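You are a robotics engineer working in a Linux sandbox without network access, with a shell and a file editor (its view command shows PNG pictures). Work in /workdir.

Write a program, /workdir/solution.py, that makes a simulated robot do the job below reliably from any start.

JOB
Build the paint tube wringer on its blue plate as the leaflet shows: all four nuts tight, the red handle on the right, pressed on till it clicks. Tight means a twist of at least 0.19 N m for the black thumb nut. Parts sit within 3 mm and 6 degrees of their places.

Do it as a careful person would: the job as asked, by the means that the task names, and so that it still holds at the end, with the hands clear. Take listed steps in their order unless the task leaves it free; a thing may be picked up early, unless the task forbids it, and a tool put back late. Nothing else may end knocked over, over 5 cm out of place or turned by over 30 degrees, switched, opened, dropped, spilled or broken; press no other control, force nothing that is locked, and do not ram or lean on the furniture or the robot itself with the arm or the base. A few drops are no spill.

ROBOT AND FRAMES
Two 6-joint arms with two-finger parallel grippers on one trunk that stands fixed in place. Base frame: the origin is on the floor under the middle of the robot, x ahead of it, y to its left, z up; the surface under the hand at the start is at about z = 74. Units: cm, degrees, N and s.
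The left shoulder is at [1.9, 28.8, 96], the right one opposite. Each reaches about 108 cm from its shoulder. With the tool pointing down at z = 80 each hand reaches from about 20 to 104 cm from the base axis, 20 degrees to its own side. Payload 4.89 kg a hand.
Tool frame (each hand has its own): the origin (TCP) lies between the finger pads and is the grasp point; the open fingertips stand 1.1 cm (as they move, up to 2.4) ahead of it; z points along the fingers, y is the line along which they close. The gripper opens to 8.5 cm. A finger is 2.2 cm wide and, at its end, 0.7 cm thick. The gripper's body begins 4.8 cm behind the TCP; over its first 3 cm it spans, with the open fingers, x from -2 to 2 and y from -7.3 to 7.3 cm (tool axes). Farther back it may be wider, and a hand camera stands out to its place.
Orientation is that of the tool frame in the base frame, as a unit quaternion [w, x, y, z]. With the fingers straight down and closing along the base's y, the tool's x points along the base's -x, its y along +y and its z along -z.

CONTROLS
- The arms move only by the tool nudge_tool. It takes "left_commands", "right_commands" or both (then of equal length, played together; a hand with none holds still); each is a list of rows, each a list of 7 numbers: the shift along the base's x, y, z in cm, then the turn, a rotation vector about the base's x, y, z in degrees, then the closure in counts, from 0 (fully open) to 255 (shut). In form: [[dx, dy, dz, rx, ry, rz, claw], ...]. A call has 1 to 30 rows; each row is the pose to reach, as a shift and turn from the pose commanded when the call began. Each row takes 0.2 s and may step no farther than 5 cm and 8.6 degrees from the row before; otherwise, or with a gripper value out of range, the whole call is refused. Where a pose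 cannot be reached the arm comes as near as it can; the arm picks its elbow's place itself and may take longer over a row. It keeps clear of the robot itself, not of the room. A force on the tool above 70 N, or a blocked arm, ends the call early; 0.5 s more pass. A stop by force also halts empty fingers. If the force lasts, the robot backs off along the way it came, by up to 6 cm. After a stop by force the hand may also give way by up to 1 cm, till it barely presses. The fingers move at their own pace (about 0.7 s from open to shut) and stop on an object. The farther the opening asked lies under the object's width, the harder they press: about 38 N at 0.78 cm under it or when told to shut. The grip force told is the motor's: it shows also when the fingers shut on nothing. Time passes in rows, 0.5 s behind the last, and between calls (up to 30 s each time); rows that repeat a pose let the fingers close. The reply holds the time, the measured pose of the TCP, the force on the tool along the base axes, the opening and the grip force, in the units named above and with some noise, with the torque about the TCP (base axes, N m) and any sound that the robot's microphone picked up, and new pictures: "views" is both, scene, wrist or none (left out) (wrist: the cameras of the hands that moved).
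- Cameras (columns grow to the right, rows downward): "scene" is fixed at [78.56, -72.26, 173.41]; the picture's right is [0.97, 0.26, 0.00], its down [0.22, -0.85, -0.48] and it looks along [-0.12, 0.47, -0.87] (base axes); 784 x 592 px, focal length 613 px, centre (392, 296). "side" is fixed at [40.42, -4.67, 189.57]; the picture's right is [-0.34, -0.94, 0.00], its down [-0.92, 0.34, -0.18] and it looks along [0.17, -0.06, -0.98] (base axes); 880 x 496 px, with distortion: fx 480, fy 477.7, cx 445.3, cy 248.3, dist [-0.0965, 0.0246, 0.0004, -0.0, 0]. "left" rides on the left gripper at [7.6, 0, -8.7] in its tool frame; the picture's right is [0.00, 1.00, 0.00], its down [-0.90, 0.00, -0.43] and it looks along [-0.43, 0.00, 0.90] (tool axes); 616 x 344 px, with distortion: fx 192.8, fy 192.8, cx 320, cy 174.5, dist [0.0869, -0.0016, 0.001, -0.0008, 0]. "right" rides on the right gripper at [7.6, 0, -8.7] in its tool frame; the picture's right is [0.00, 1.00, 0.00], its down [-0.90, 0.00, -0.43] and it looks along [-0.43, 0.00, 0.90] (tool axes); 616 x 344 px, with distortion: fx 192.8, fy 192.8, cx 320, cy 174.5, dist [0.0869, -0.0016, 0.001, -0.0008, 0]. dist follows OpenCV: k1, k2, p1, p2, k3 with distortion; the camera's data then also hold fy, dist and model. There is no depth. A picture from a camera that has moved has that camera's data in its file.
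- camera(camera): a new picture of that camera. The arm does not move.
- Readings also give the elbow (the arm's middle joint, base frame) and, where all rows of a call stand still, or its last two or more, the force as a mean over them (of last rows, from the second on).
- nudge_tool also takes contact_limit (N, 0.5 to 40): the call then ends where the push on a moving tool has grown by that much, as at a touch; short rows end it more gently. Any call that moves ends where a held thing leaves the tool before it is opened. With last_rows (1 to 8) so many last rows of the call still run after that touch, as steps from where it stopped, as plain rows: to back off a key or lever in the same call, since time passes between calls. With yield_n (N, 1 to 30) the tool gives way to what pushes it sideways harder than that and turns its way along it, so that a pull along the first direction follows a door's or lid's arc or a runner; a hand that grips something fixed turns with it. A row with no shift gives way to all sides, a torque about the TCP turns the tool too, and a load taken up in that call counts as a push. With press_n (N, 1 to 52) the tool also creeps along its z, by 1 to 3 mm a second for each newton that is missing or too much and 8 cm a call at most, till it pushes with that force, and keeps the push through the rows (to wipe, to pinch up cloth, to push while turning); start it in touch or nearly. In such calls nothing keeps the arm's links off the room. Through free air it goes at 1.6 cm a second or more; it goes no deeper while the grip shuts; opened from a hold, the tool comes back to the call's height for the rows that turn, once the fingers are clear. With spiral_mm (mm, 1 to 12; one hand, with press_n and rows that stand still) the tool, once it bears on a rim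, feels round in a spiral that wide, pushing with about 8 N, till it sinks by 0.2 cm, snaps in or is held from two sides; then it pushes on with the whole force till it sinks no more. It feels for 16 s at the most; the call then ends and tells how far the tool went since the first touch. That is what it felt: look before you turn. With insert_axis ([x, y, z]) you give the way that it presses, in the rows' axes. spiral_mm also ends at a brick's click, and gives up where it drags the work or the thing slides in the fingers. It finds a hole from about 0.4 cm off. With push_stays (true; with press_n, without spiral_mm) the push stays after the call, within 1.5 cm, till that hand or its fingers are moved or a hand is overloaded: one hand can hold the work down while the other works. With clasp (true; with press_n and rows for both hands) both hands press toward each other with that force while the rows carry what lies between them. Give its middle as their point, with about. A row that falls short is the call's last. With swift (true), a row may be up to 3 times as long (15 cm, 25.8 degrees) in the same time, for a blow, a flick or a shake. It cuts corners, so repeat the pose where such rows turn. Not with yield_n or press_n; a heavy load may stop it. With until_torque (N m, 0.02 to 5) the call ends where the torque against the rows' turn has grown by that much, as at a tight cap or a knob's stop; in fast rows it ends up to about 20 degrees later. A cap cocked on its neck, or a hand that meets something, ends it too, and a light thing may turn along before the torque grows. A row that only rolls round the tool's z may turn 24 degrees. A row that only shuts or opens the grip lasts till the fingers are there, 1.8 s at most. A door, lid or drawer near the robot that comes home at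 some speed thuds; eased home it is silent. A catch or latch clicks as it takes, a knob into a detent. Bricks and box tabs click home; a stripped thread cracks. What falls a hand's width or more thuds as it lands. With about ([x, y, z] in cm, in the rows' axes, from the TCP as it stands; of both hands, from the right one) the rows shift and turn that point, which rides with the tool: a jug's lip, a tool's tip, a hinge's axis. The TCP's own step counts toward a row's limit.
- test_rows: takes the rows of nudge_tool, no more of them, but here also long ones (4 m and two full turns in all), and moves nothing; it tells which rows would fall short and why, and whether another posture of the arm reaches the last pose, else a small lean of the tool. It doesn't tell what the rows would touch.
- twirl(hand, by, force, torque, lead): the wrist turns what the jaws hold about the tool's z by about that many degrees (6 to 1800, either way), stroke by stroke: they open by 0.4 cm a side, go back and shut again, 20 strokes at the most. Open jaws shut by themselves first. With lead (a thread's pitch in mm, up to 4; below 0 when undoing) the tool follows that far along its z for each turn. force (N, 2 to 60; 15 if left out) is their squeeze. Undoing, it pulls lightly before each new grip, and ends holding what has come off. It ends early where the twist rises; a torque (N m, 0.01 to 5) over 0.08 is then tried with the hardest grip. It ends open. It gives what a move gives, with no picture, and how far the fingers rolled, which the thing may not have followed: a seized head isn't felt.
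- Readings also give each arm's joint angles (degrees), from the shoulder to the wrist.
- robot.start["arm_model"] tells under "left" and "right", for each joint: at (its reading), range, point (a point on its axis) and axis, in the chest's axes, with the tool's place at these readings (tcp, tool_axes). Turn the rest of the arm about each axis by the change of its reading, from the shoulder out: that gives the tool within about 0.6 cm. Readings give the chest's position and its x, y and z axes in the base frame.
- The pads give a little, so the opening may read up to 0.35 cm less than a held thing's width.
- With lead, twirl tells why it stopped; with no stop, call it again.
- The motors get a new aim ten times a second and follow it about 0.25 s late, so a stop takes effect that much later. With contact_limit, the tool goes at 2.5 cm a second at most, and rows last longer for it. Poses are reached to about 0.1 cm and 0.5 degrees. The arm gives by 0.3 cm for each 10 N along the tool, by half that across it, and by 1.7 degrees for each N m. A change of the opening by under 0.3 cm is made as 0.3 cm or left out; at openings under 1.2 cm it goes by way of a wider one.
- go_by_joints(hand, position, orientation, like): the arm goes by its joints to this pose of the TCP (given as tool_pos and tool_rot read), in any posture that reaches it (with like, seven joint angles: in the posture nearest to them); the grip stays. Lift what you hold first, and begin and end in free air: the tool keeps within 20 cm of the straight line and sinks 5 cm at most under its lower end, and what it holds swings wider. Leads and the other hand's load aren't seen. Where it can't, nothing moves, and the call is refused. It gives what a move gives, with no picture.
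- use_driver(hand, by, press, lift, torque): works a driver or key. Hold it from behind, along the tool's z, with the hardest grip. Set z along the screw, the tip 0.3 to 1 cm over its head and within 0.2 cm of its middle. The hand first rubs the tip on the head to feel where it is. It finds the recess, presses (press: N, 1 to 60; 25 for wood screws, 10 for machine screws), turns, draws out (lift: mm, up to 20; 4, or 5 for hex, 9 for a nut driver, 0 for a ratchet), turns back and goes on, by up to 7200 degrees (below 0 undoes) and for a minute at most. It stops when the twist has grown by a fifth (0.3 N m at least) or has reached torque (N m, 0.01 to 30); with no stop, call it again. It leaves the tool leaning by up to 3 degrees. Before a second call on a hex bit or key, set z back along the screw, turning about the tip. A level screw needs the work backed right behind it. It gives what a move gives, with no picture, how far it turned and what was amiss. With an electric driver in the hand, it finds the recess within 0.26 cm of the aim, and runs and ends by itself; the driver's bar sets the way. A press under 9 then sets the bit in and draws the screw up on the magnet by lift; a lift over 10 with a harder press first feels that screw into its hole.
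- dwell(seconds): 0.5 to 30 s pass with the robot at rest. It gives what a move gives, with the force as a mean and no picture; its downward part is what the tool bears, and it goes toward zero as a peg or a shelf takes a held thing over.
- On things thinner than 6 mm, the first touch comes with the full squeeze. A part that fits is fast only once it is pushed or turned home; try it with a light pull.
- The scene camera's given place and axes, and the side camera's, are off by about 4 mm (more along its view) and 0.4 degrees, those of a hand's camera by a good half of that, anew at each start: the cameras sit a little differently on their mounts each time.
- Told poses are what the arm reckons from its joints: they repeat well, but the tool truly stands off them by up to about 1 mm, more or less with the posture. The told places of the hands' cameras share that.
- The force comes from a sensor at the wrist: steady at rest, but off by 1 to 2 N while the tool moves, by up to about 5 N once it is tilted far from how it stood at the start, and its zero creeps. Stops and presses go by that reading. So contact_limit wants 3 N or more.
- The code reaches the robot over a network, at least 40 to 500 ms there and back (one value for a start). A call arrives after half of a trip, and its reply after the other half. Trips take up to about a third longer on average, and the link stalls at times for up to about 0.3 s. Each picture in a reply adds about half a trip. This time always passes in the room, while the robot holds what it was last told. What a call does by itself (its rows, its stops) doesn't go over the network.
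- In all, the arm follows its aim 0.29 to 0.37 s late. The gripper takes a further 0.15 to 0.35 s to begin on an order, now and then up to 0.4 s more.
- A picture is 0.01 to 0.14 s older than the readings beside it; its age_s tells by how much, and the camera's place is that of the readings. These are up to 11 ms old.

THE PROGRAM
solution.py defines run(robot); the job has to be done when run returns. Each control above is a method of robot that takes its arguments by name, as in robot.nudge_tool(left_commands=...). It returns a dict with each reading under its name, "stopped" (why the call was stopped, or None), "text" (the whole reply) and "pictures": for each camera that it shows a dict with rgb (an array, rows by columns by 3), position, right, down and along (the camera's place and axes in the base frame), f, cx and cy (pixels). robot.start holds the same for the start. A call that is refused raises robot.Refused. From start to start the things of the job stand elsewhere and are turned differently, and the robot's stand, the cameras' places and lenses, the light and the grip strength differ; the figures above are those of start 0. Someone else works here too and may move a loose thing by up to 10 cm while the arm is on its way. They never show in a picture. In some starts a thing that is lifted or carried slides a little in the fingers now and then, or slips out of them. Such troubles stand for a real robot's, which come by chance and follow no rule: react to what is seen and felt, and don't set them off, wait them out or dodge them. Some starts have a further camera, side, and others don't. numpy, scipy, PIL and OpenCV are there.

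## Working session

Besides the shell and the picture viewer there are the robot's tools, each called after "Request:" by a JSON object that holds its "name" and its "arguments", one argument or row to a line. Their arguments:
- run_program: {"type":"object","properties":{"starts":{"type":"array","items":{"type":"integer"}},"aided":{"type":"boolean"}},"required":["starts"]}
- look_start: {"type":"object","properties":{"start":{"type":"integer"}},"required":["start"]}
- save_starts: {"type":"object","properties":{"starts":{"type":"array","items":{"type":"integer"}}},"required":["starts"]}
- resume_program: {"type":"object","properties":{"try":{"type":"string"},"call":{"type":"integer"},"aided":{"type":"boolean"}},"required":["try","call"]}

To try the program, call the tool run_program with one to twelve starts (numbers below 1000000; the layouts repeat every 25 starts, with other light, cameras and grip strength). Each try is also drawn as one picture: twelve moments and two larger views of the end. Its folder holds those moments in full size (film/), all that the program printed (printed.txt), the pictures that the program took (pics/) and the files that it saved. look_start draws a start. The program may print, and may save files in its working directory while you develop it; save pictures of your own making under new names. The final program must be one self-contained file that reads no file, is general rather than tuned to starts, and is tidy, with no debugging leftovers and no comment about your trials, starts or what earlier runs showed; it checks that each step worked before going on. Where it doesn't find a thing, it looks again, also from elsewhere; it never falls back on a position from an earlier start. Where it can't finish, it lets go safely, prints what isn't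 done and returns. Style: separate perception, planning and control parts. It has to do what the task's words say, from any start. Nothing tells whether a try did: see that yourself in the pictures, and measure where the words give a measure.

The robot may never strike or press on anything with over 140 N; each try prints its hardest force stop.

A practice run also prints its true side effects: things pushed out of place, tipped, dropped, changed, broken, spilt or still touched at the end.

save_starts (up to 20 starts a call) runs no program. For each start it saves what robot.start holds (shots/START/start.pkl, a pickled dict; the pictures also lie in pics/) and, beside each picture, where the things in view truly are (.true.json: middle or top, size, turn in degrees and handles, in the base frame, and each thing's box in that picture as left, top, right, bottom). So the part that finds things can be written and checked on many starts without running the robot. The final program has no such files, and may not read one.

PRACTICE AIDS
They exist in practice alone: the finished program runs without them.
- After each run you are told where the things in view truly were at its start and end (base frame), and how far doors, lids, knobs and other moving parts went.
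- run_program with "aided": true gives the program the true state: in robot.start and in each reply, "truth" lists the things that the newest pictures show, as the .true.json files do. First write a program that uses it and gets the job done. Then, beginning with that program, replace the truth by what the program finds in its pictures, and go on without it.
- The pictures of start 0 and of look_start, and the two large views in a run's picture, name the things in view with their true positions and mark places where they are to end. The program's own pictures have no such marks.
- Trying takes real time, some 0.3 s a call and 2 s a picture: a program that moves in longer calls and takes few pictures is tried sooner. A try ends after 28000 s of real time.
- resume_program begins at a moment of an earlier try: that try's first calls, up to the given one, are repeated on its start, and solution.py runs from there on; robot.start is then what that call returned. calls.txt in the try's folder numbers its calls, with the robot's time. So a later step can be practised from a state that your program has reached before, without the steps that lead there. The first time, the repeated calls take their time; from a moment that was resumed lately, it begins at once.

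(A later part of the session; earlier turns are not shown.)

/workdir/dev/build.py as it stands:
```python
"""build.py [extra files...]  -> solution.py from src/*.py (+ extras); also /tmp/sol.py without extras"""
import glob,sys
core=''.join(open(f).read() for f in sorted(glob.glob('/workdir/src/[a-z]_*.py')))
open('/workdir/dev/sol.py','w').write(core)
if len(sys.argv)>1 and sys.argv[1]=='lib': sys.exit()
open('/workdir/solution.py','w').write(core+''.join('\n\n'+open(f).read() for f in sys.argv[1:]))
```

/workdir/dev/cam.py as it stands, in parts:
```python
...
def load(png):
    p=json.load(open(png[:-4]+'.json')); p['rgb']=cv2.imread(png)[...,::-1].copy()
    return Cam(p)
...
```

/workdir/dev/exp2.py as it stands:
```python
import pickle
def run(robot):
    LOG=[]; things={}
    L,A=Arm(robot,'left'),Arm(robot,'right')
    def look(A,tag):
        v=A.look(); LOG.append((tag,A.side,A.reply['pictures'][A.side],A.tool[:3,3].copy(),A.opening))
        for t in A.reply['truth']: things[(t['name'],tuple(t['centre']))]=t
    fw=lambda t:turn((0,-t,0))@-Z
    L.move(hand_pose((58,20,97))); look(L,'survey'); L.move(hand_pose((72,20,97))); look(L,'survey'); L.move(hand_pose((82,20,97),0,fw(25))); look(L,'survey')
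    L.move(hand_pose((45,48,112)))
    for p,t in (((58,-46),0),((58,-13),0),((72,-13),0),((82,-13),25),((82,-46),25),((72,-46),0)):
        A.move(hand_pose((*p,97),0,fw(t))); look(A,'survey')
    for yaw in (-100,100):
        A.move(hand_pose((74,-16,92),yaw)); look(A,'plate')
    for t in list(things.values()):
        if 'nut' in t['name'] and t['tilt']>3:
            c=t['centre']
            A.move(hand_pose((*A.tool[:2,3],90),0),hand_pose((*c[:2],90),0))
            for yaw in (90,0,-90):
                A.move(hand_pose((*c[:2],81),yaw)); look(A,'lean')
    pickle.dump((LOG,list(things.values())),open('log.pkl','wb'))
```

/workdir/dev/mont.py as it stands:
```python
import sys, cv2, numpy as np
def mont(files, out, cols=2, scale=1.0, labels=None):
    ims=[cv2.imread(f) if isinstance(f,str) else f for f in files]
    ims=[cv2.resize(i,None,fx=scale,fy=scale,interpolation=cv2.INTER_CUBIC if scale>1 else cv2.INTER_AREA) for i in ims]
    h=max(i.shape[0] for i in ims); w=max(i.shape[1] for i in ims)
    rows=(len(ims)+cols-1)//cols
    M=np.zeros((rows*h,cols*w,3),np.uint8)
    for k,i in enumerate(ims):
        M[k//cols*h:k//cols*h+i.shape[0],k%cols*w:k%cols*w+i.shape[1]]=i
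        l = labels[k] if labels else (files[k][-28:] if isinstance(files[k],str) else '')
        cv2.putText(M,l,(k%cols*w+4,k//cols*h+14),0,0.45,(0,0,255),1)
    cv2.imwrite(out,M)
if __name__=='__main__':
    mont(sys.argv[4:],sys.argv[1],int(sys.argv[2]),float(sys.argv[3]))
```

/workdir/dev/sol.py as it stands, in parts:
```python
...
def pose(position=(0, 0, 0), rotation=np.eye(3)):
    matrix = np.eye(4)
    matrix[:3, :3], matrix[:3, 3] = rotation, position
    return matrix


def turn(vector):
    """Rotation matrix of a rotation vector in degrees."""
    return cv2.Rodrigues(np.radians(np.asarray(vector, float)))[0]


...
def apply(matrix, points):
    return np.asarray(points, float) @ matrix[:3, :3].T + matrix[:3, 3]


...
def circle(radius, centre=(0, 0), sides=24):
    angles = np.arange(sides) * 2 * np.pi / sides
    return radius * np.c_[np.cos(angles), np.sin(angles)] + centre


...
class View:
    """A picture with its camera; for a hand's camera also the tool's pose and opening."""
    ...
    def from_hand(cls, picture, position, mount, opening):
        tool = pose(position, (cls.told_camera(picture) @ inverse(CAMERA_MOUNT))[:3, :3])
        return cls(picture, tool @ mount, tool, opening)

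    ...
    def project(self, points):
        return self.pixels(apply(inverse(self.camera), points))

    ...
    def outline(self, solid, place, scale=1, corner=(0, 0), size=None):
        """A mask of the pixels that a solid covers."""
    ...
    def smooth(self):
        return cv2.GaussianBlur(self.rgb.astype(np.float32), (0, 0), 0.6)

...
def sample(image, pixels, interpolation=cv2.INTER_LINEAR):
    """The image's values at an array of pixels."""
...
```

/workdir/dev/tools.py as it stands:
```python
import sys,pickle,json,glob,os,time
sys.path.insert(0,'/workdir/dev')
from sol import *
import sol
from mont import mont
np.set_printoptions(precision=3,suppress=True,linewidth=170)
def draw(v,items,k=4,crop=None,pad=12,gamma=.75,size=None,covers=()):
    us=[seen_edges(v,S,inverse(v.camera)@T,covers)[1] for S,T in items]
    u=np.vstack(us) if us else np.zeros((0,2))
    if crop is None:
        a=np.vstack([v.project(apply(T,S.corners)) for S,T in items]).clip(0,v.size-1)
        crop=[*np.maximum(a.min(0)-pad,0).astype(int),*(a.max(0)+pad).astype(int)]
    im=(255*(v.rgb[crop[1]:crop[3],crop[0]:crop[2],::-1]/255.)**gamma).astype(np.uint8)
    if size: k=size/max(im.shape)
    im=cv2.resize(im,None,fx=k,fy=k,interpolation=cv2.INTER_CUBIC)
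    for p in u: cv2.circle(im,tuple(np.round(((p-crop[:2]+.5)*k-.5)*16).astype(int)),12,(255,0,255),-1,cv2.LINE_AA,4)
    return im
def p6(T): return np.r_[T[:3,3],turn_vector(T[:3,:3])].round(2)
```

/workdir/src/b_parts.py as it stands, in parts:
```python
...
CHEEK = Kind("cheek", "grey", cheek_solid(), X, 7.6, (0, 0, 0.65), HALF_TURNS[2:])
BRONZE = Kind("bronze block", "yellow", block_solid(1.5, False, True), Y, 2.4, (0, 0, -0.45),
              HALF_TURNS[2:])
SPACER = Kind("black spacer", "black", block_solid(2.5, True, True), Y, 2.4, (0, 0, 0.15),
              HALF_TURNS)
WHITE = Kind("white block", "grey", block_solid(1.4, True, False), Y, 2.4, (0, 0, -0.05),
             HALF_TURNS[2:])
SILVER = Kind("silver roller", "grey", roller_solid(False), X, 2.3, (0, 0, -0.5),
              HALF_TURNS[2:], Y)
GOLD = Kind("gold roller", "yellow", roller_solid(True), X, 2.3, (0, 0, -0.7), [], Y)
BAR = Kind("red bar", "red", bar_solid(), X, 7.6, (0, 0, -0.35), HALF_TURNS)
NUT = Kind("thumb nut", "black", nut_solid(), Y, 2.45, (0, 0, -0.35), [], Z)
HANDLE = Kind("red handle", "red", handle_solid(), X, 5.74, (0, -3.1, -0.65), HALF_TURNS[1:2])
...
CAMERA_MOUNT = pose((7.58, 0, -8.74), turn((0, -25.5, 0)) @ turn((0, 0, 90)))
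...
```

```bash
cd /workdir
cat >> dev/tools.py <<'EOF'
SETS=[25,28,30,32,40,44,26,29,35,47,48,38]
def survey(s):
    log,th=pickle.load(open(f'/workdir/runs/007_start{s}/log.pkl','rb'))
    vs=[]
    for tag,side,pic,p,w in log:
        v=View.from_hand(pic,p,CAMERA_MOUNT,w); v.tag,v.side=tag,side; vs.append(v)
    return vs,th
def bgr(v): return v.rgb[...,::-1].copy()
EOF
cat > /tmp/t4.py <<'EOF'
import sys; sys.path.insert(0,'/workdir/dev')
from tools import *
vs,th=survey(48)
mont([bgr(v) for v in vs[:11]],'/workdir/v/a.png',3)
ims=[]
for s in SETS[:6]:
    vs,th=survey(s); ims+=[(255*(v.rgb[120:230,265:375,::-1]/255.)**.6).astype(np.uint8) for v in vs if v.tag=='lean']
mont(ims,'/workdir/v/b.png',6,2.8)
EOF
python dev/build.py lib; python /tmp/t4.py
```

```text
(no output)
```

View /workdir/v/a.png

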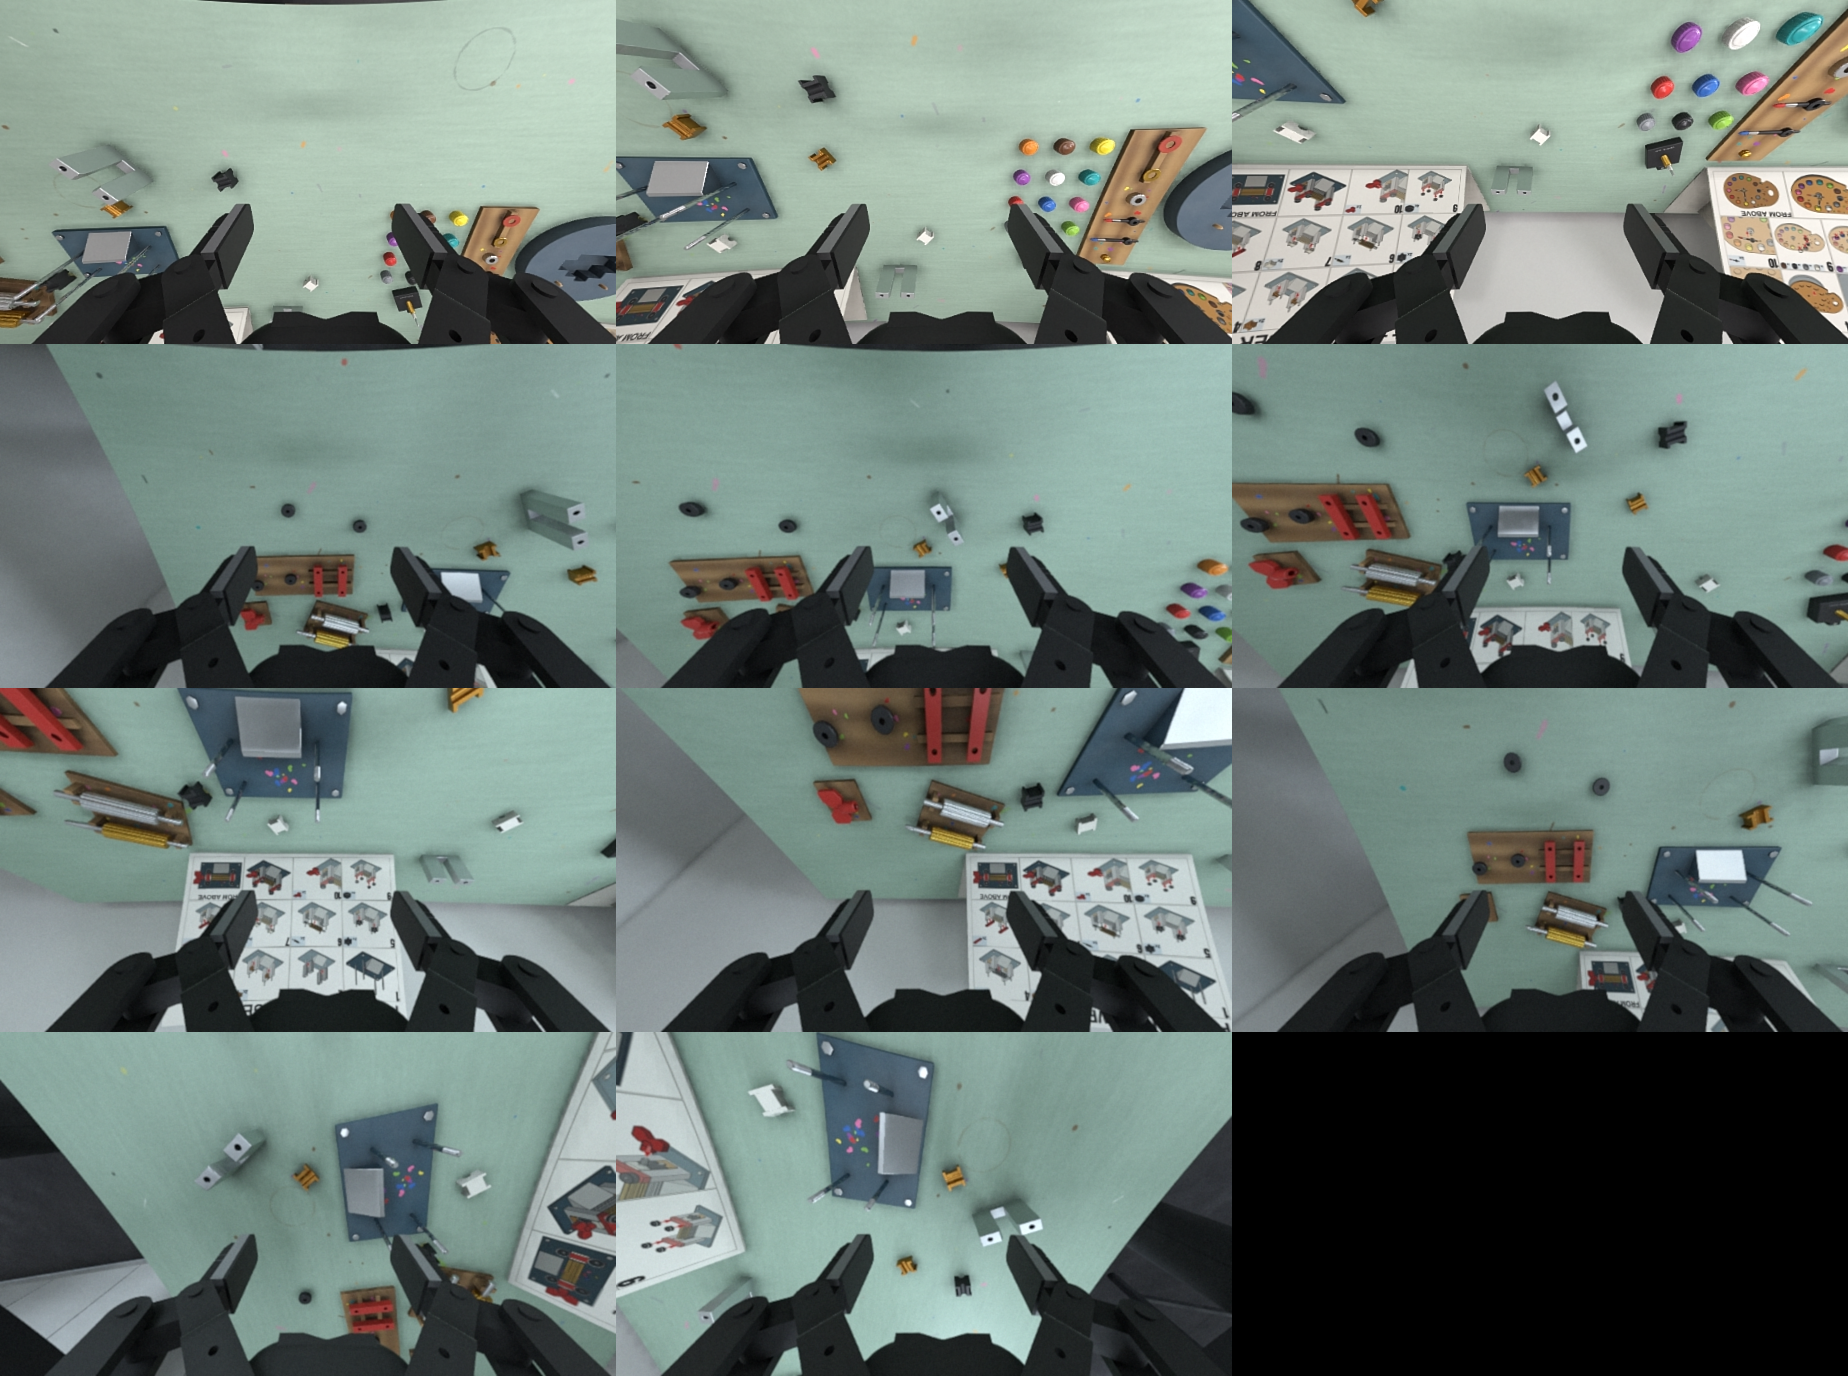

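View /workdir/v/b.png

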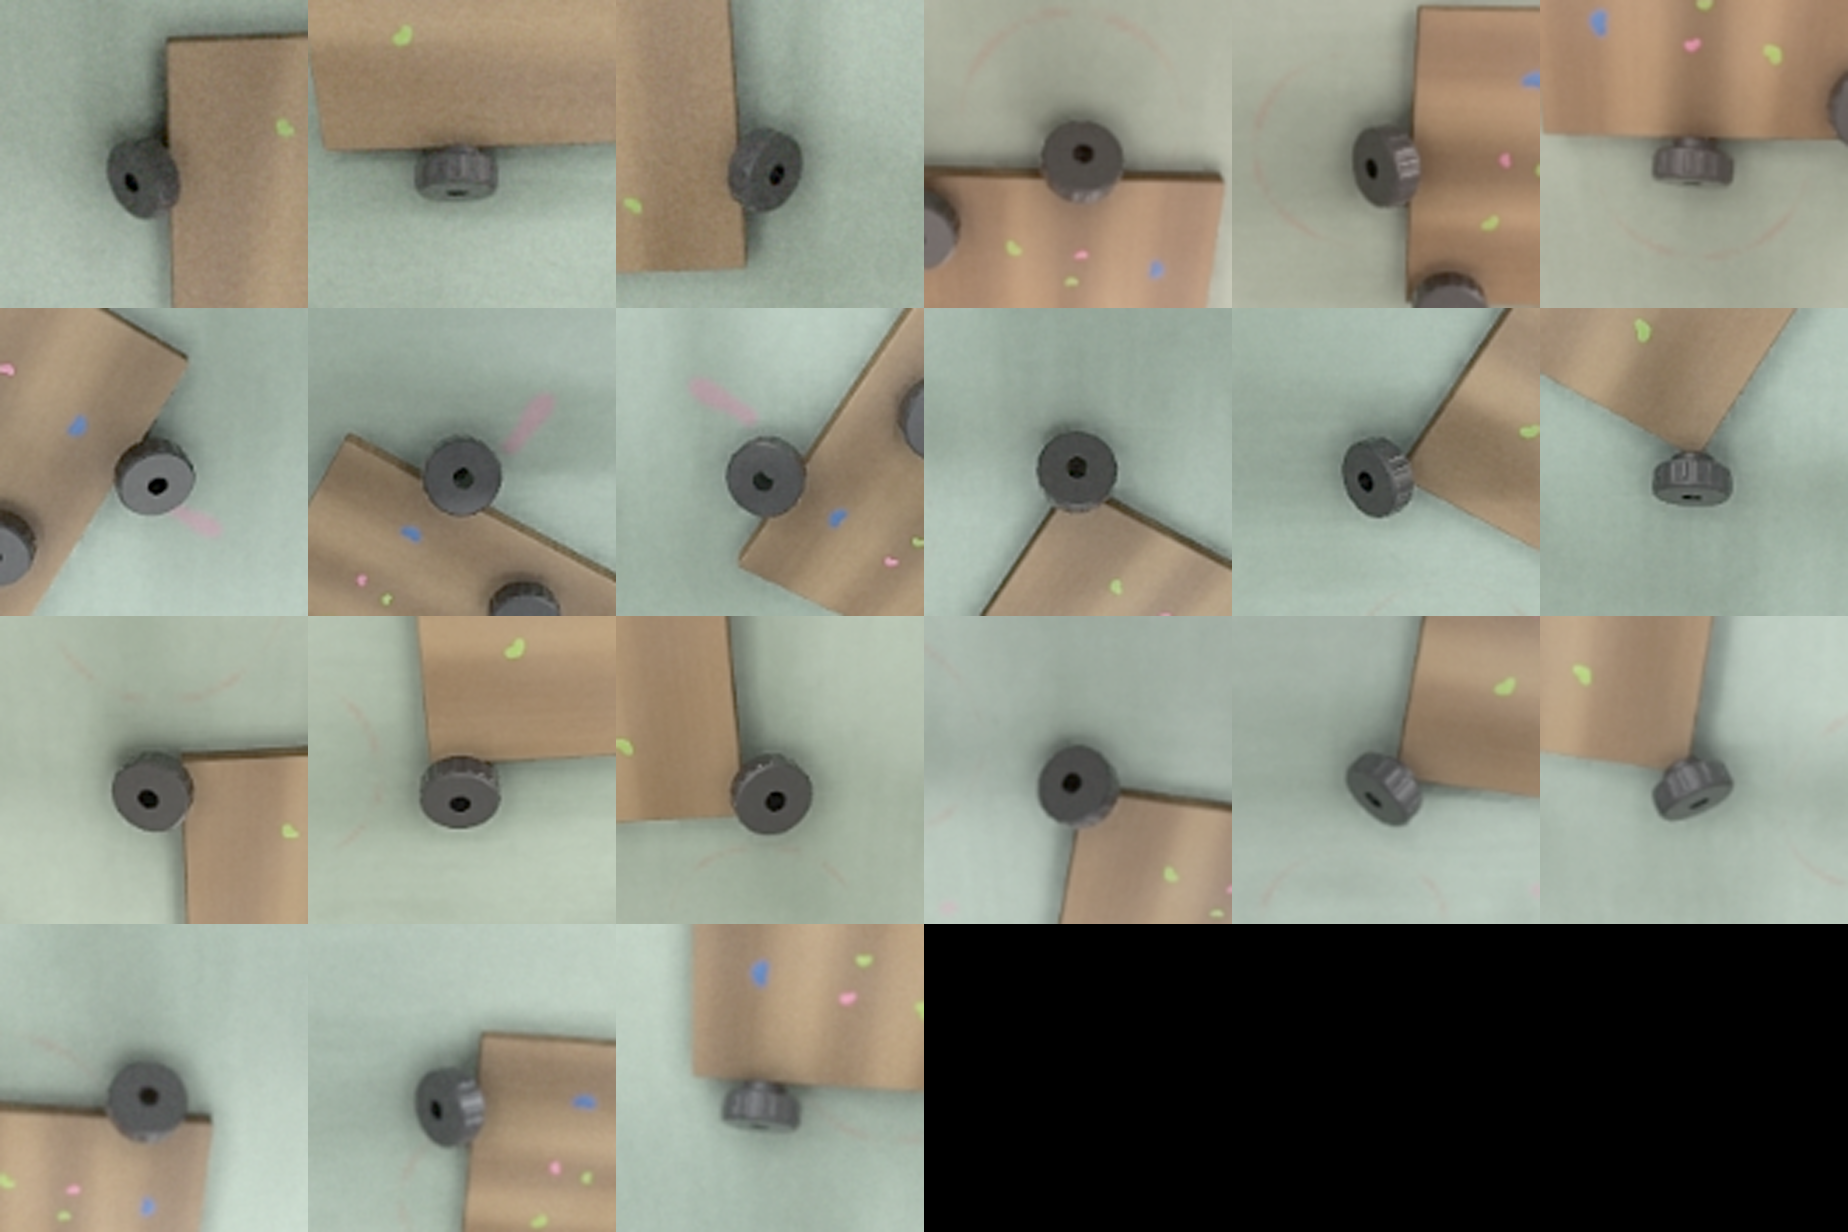

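```bash
cd /workdir && cat >> dev/tools.py <<'EOF'
NAMES={CHEEK:'wringer cheek',BRONZE:'bronze',SPACER:'black spacer',WHITE:'white',SILVER:'silver',GOLD:'gold',BAR:'red bridge',NUT:'black thumb',HANDLE:'red wind'}
def kind_of(t): return [k for k,n in NAMES.items() if t['name'].startswith(n)][0]
def true_poses(th):
    out=[]
    gold=[t for t in th if 'gold' in t['name']]
    for t in th:
        k=kind_of(t); T=pose(t['centre'],turn((t['yaw']+90)*Z))
        if k in (SILVER,GOLD):
            T=pose(t['centre'],turn((gold[0]['yaw']-140)*Z))@pose((0,.85*(k is GOLD),0))
        out.append((k,T,t))
    return out
EOF
cat > /tmp/t5.py <<'EOF'
import sys; sys.path.insert(0,'/workdir/dev')
from tools import *
def feats(v):
    lg=np.log(v.smooth+6); a=lg[...,0]-lg[...,1]; b=lg[...,2]-lg[...,1]; L=lg.mean(-1)
    t=(a+b<-.12)&(a<-.03)&(b<.02)&(v.smooth[...,1]>60)&(v.gripper==0)
    F=np.dstack([a,b,L]); m=np.median(F[t],0); return F-m,m,t
rows=[];ims=[]
for s in SETS:
    vs,th=survey(s); acc={}
    for side in ('right','left'):
        ms=[]
        for v in vs:
            if v.side!=side: continue
            F,m,t=feats(v); ms.append(m)
            acc.setdefault('table',[]).append(F[cv2.erode(t.astype(np.uint8),np.ones((9,9)))>0][::50])
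            for k,T,_ in true_poses(th):
                M=cv2.erode(v.outline(k.solid,T),np.ones((5,5),np.uint8))&(v.gripper==0)
                if M.sum()>10 and M.sum()<3000: acc.setdefault(k.name,[]).append(F[M>0])
        if side=='right': print(s,np.median(ms,0).round(2),np.ptp(ms,axis=0).round(2),end=' ')
        else: print(np.median(ms,0).round(2))
    rows.append({k:np.percentile(np.vstack(x),[15,50,85],axis=0) for k,x in acc.items()})
    F,m,t=feats(vs[5]); 
    ims.append(np.clip(np.dstack([F[...,1]*350,F[...,2]*60,F[...,0]*350])+128,0,255).astype(np.uint8))
for k in rows[0]:
    A=np.array([r[k] for r in rows if k in r]); print('%-14s'%k,'lo',A[:,0].min(0).round(2),'med',A[:,1].min(0).round(2),A[:,1].max(0).round(2),'hi',A[:,2].max(0).round(2))
mont(ims[:6],'/workdir/v/a.png',3)
EOF
python /tmp/t5.py
```

```text
25 [-0.13 -0.12  5.03] [0.01 0.01 0.16] [-0.15 -0.1   5.17]
28 [-0.03 -0.15  4.98] [0.   0.01 0.25] [-0.11 -0.09  5.16]
30 [-0.15 -0.1   5.02] [0.01 0.01 0.16] [-0.12 -0.12  5.14]
32 [-0.1  -0.15  5.11] [0.01 0.01 0.28] [-0.1  -0.13  5.09]
40 [-0.12 -0.1   5.02] [0.01 0.01 0.19] [-0.12 -0.1   5.16]
44 [-0.13 -0.11  5.1 ] [0.   0.01 0.1 ] [-0.14 -0.09  5.12]
26 [-0.11 -0.11  5.04] [0.01 0.01 0.24] [-0.12 -0.1   5.12]
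29 [-0.1  -0.13  5.19] [0.   0.01 0.12] [-0.1  -0.15  5.09]
35 [-0.12 -0.12  4.99] [0.   0.01 0.24] [-0.11 -0.11  5.15]
47 [-0.07 -0.16  5.14] [0.   0.01 0.2 ] [-0.07 -0.14  4.99]
48 [-0.19 -0.05  5.02] [0.01 0.01 0.16] [-0.11 -0.09  5.22]
38 [-0.09 -0.19  4.95] [0.01 0.02 0.26] [-0.07 -0.19  5.15]
table          lo [-0.01 -0.01 -0.09] med [-0. -0. -0.] [-0.    0.    0.01] hi [0.01 0.01 0.12]
cheek          lo [-0.03 -0.02 -0.49] med [-0.01  0.   -0.3 ] [ 0.05  0.06 -0.18] hi [0.11 0.11 0.16]
bronze block   lo [ 0.19 -0.95 -1.16] med [ 0.4  -0.7  -0.81] [ 0.44 -0.62 -0.57] hi [ 0.54 -0.08 -0.13]
red bar        lo [ 0.75 -0.27 -1.57] med [ 1.   -0.01 -0.75] [ 1.14  0.04 -0.5 ] hi [ 1.29  0.07 -0.22]
silver roller  lo [ 0.09 -0.03 -0.5 ] med [ 0.11  0.07 -0.2 ] [ 0.12  0.1  -0.01] hi [0.18 0.14 0.34]
gold roller    lo [ 0.13 -0.94 -0.97] med [ 0.31 -0.71 -0.59] [ 0.36 -0.58 -0.34] hi [ 0.41 -0.01 -0.09]
thumb nut      lo [-0.01 -0.02 -1.5 ] med [ 0.08  0.05 -1.06] [ 0.13  0.11 -0.75] hi [ 0.23  0.13 -0.53]
black spacer   lo [-0.01 -0.01 -1.67] med [ 0.05  0.04 -1.28] [ 0.09  0.09 -1.1 ] hi [ 0.13  0.12 -0.72]
white block    lo [ 0.08 -0.01 -0.4 ] med [0.1  0.05 0.27] [0.13 0.08 0.34] hi [0.14 0.1  0.5 ]
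```

View /workdir/v/a.png

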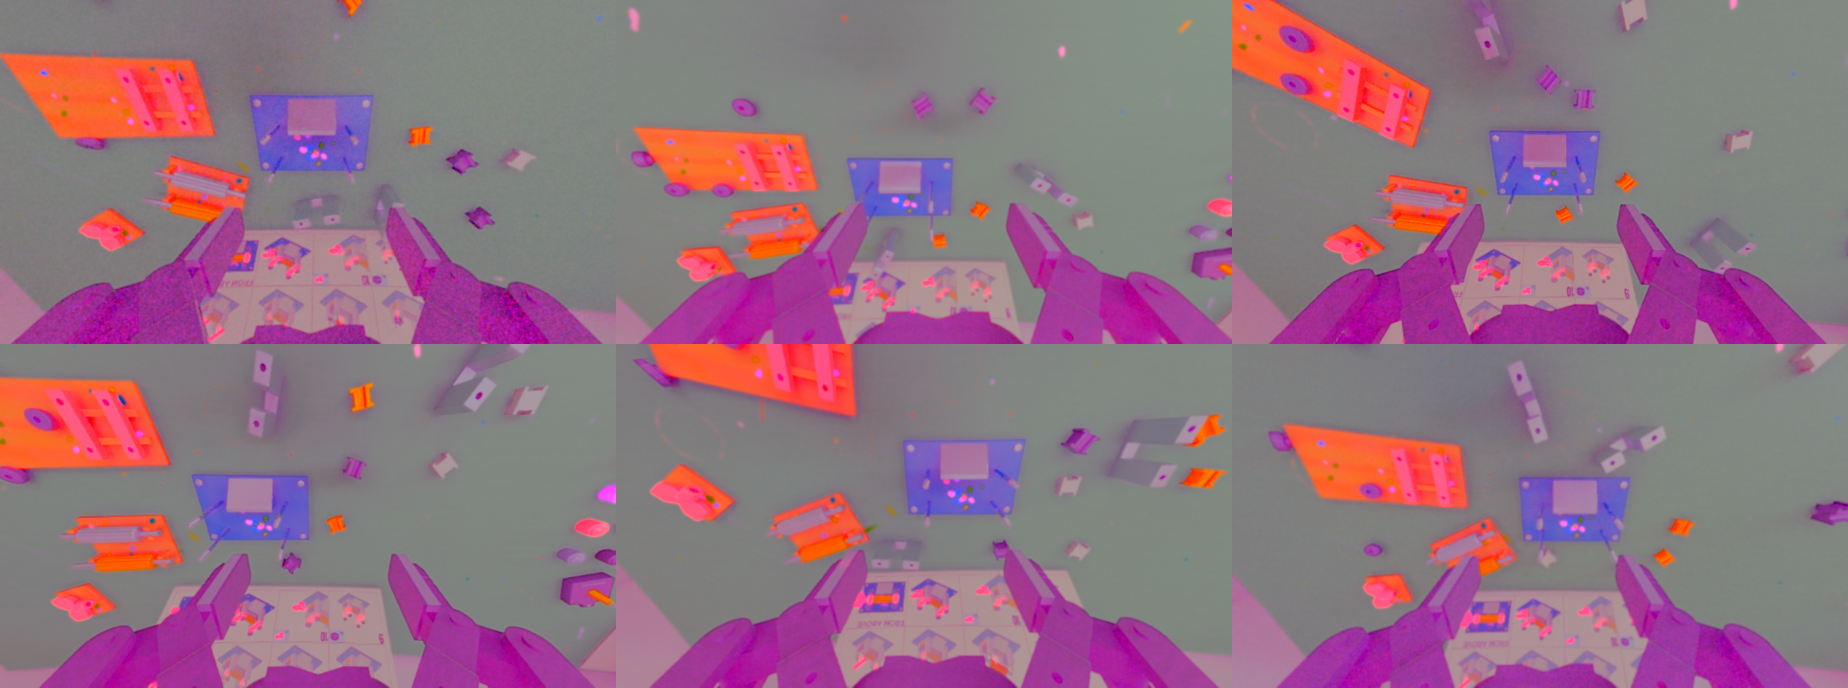

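```bash
cd /workdir && cat >> dev/tools.py <<'EOF'
def ortho(v,T,w,l,z,res=.04,grid=True,gamma=.7):
    xs=np.arange(-w/2,w/2,res); ys=np.arange(-l/2,l/2,res)
    P=np.stack(np.broadcast_arrays(xs[None,:],-ys[:,None],z),-1)
    im=sample(v.rgb,v.project(apply(T,P)),cv2.INTER_CUBIC)[...,::-1]
    im=(255*(im/255.)**gamma).astype(np.uint8).copy()
    if grid:
        for x in range(-int(w/2),int(w/2)+1):
            for y in range(-int(l/2),int(l/2)+1): cv2.circle(im,(int((x+w/2)/res),int((l/2-y)/res)),2 if x%5 or y%5 else 3,(255,0,0) if x%5 or y%5 else (0,0,255),-1)
    return im
EOF
cat > /tmp/t6.py <<'EOF'
import sys; sys.path.insert(0,'/workdir/dev')
from tools import *
log=pickle.load(open('/workdir/runs/006_start2/log.pkl','rb'))
VS=[View.from_hand(l[1],l[2],l[4],l[3]) for l in log]
B=pose((67.7,-47.6,74),turn(-2*Z)); C=pose((83.4,-44.7,74),turn(13*Z))
ims=[ortho(VS[124],B@pose((0,-5,0)),14,26,.8,.035),ortho(VS[124],B@pose((0,-5,0)),14,26,1.6,.035),ortho(VS[110],B@pose((0,-5,0)),14,26,1.6,.035)]
ims+=[ortho(VS[110],C,14,26,.6,.035),ortho(VS[110],C,14,26,2.4,.035)]
print([(i,l[0]) for i,l in enumerate(log) if i>158])
ims+=[cv2.resize(bgr(VS[i])[:,100:500],None,fx=1,fy=1) for i in ()]
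mont(ims,'/workdir/v/a.png',5)
mont([bgr(VS[i]) for i in (70,71,160,161,164,165)],'/workdir/v/b.png',3)
EOF
python /tmp/t6.py
```

```text
[(159, 'after thumb nut'), (160, 'red handle'), (161, 'red handle'), (162, 'red handle'), (163, 'pre red handle'), (164, 'shut red handle'), (165, 'held red handle'), (166, 'over red handle'), (167, 'front handle'), (168, 'touch handle'), (169, 'pushed handle')]
```

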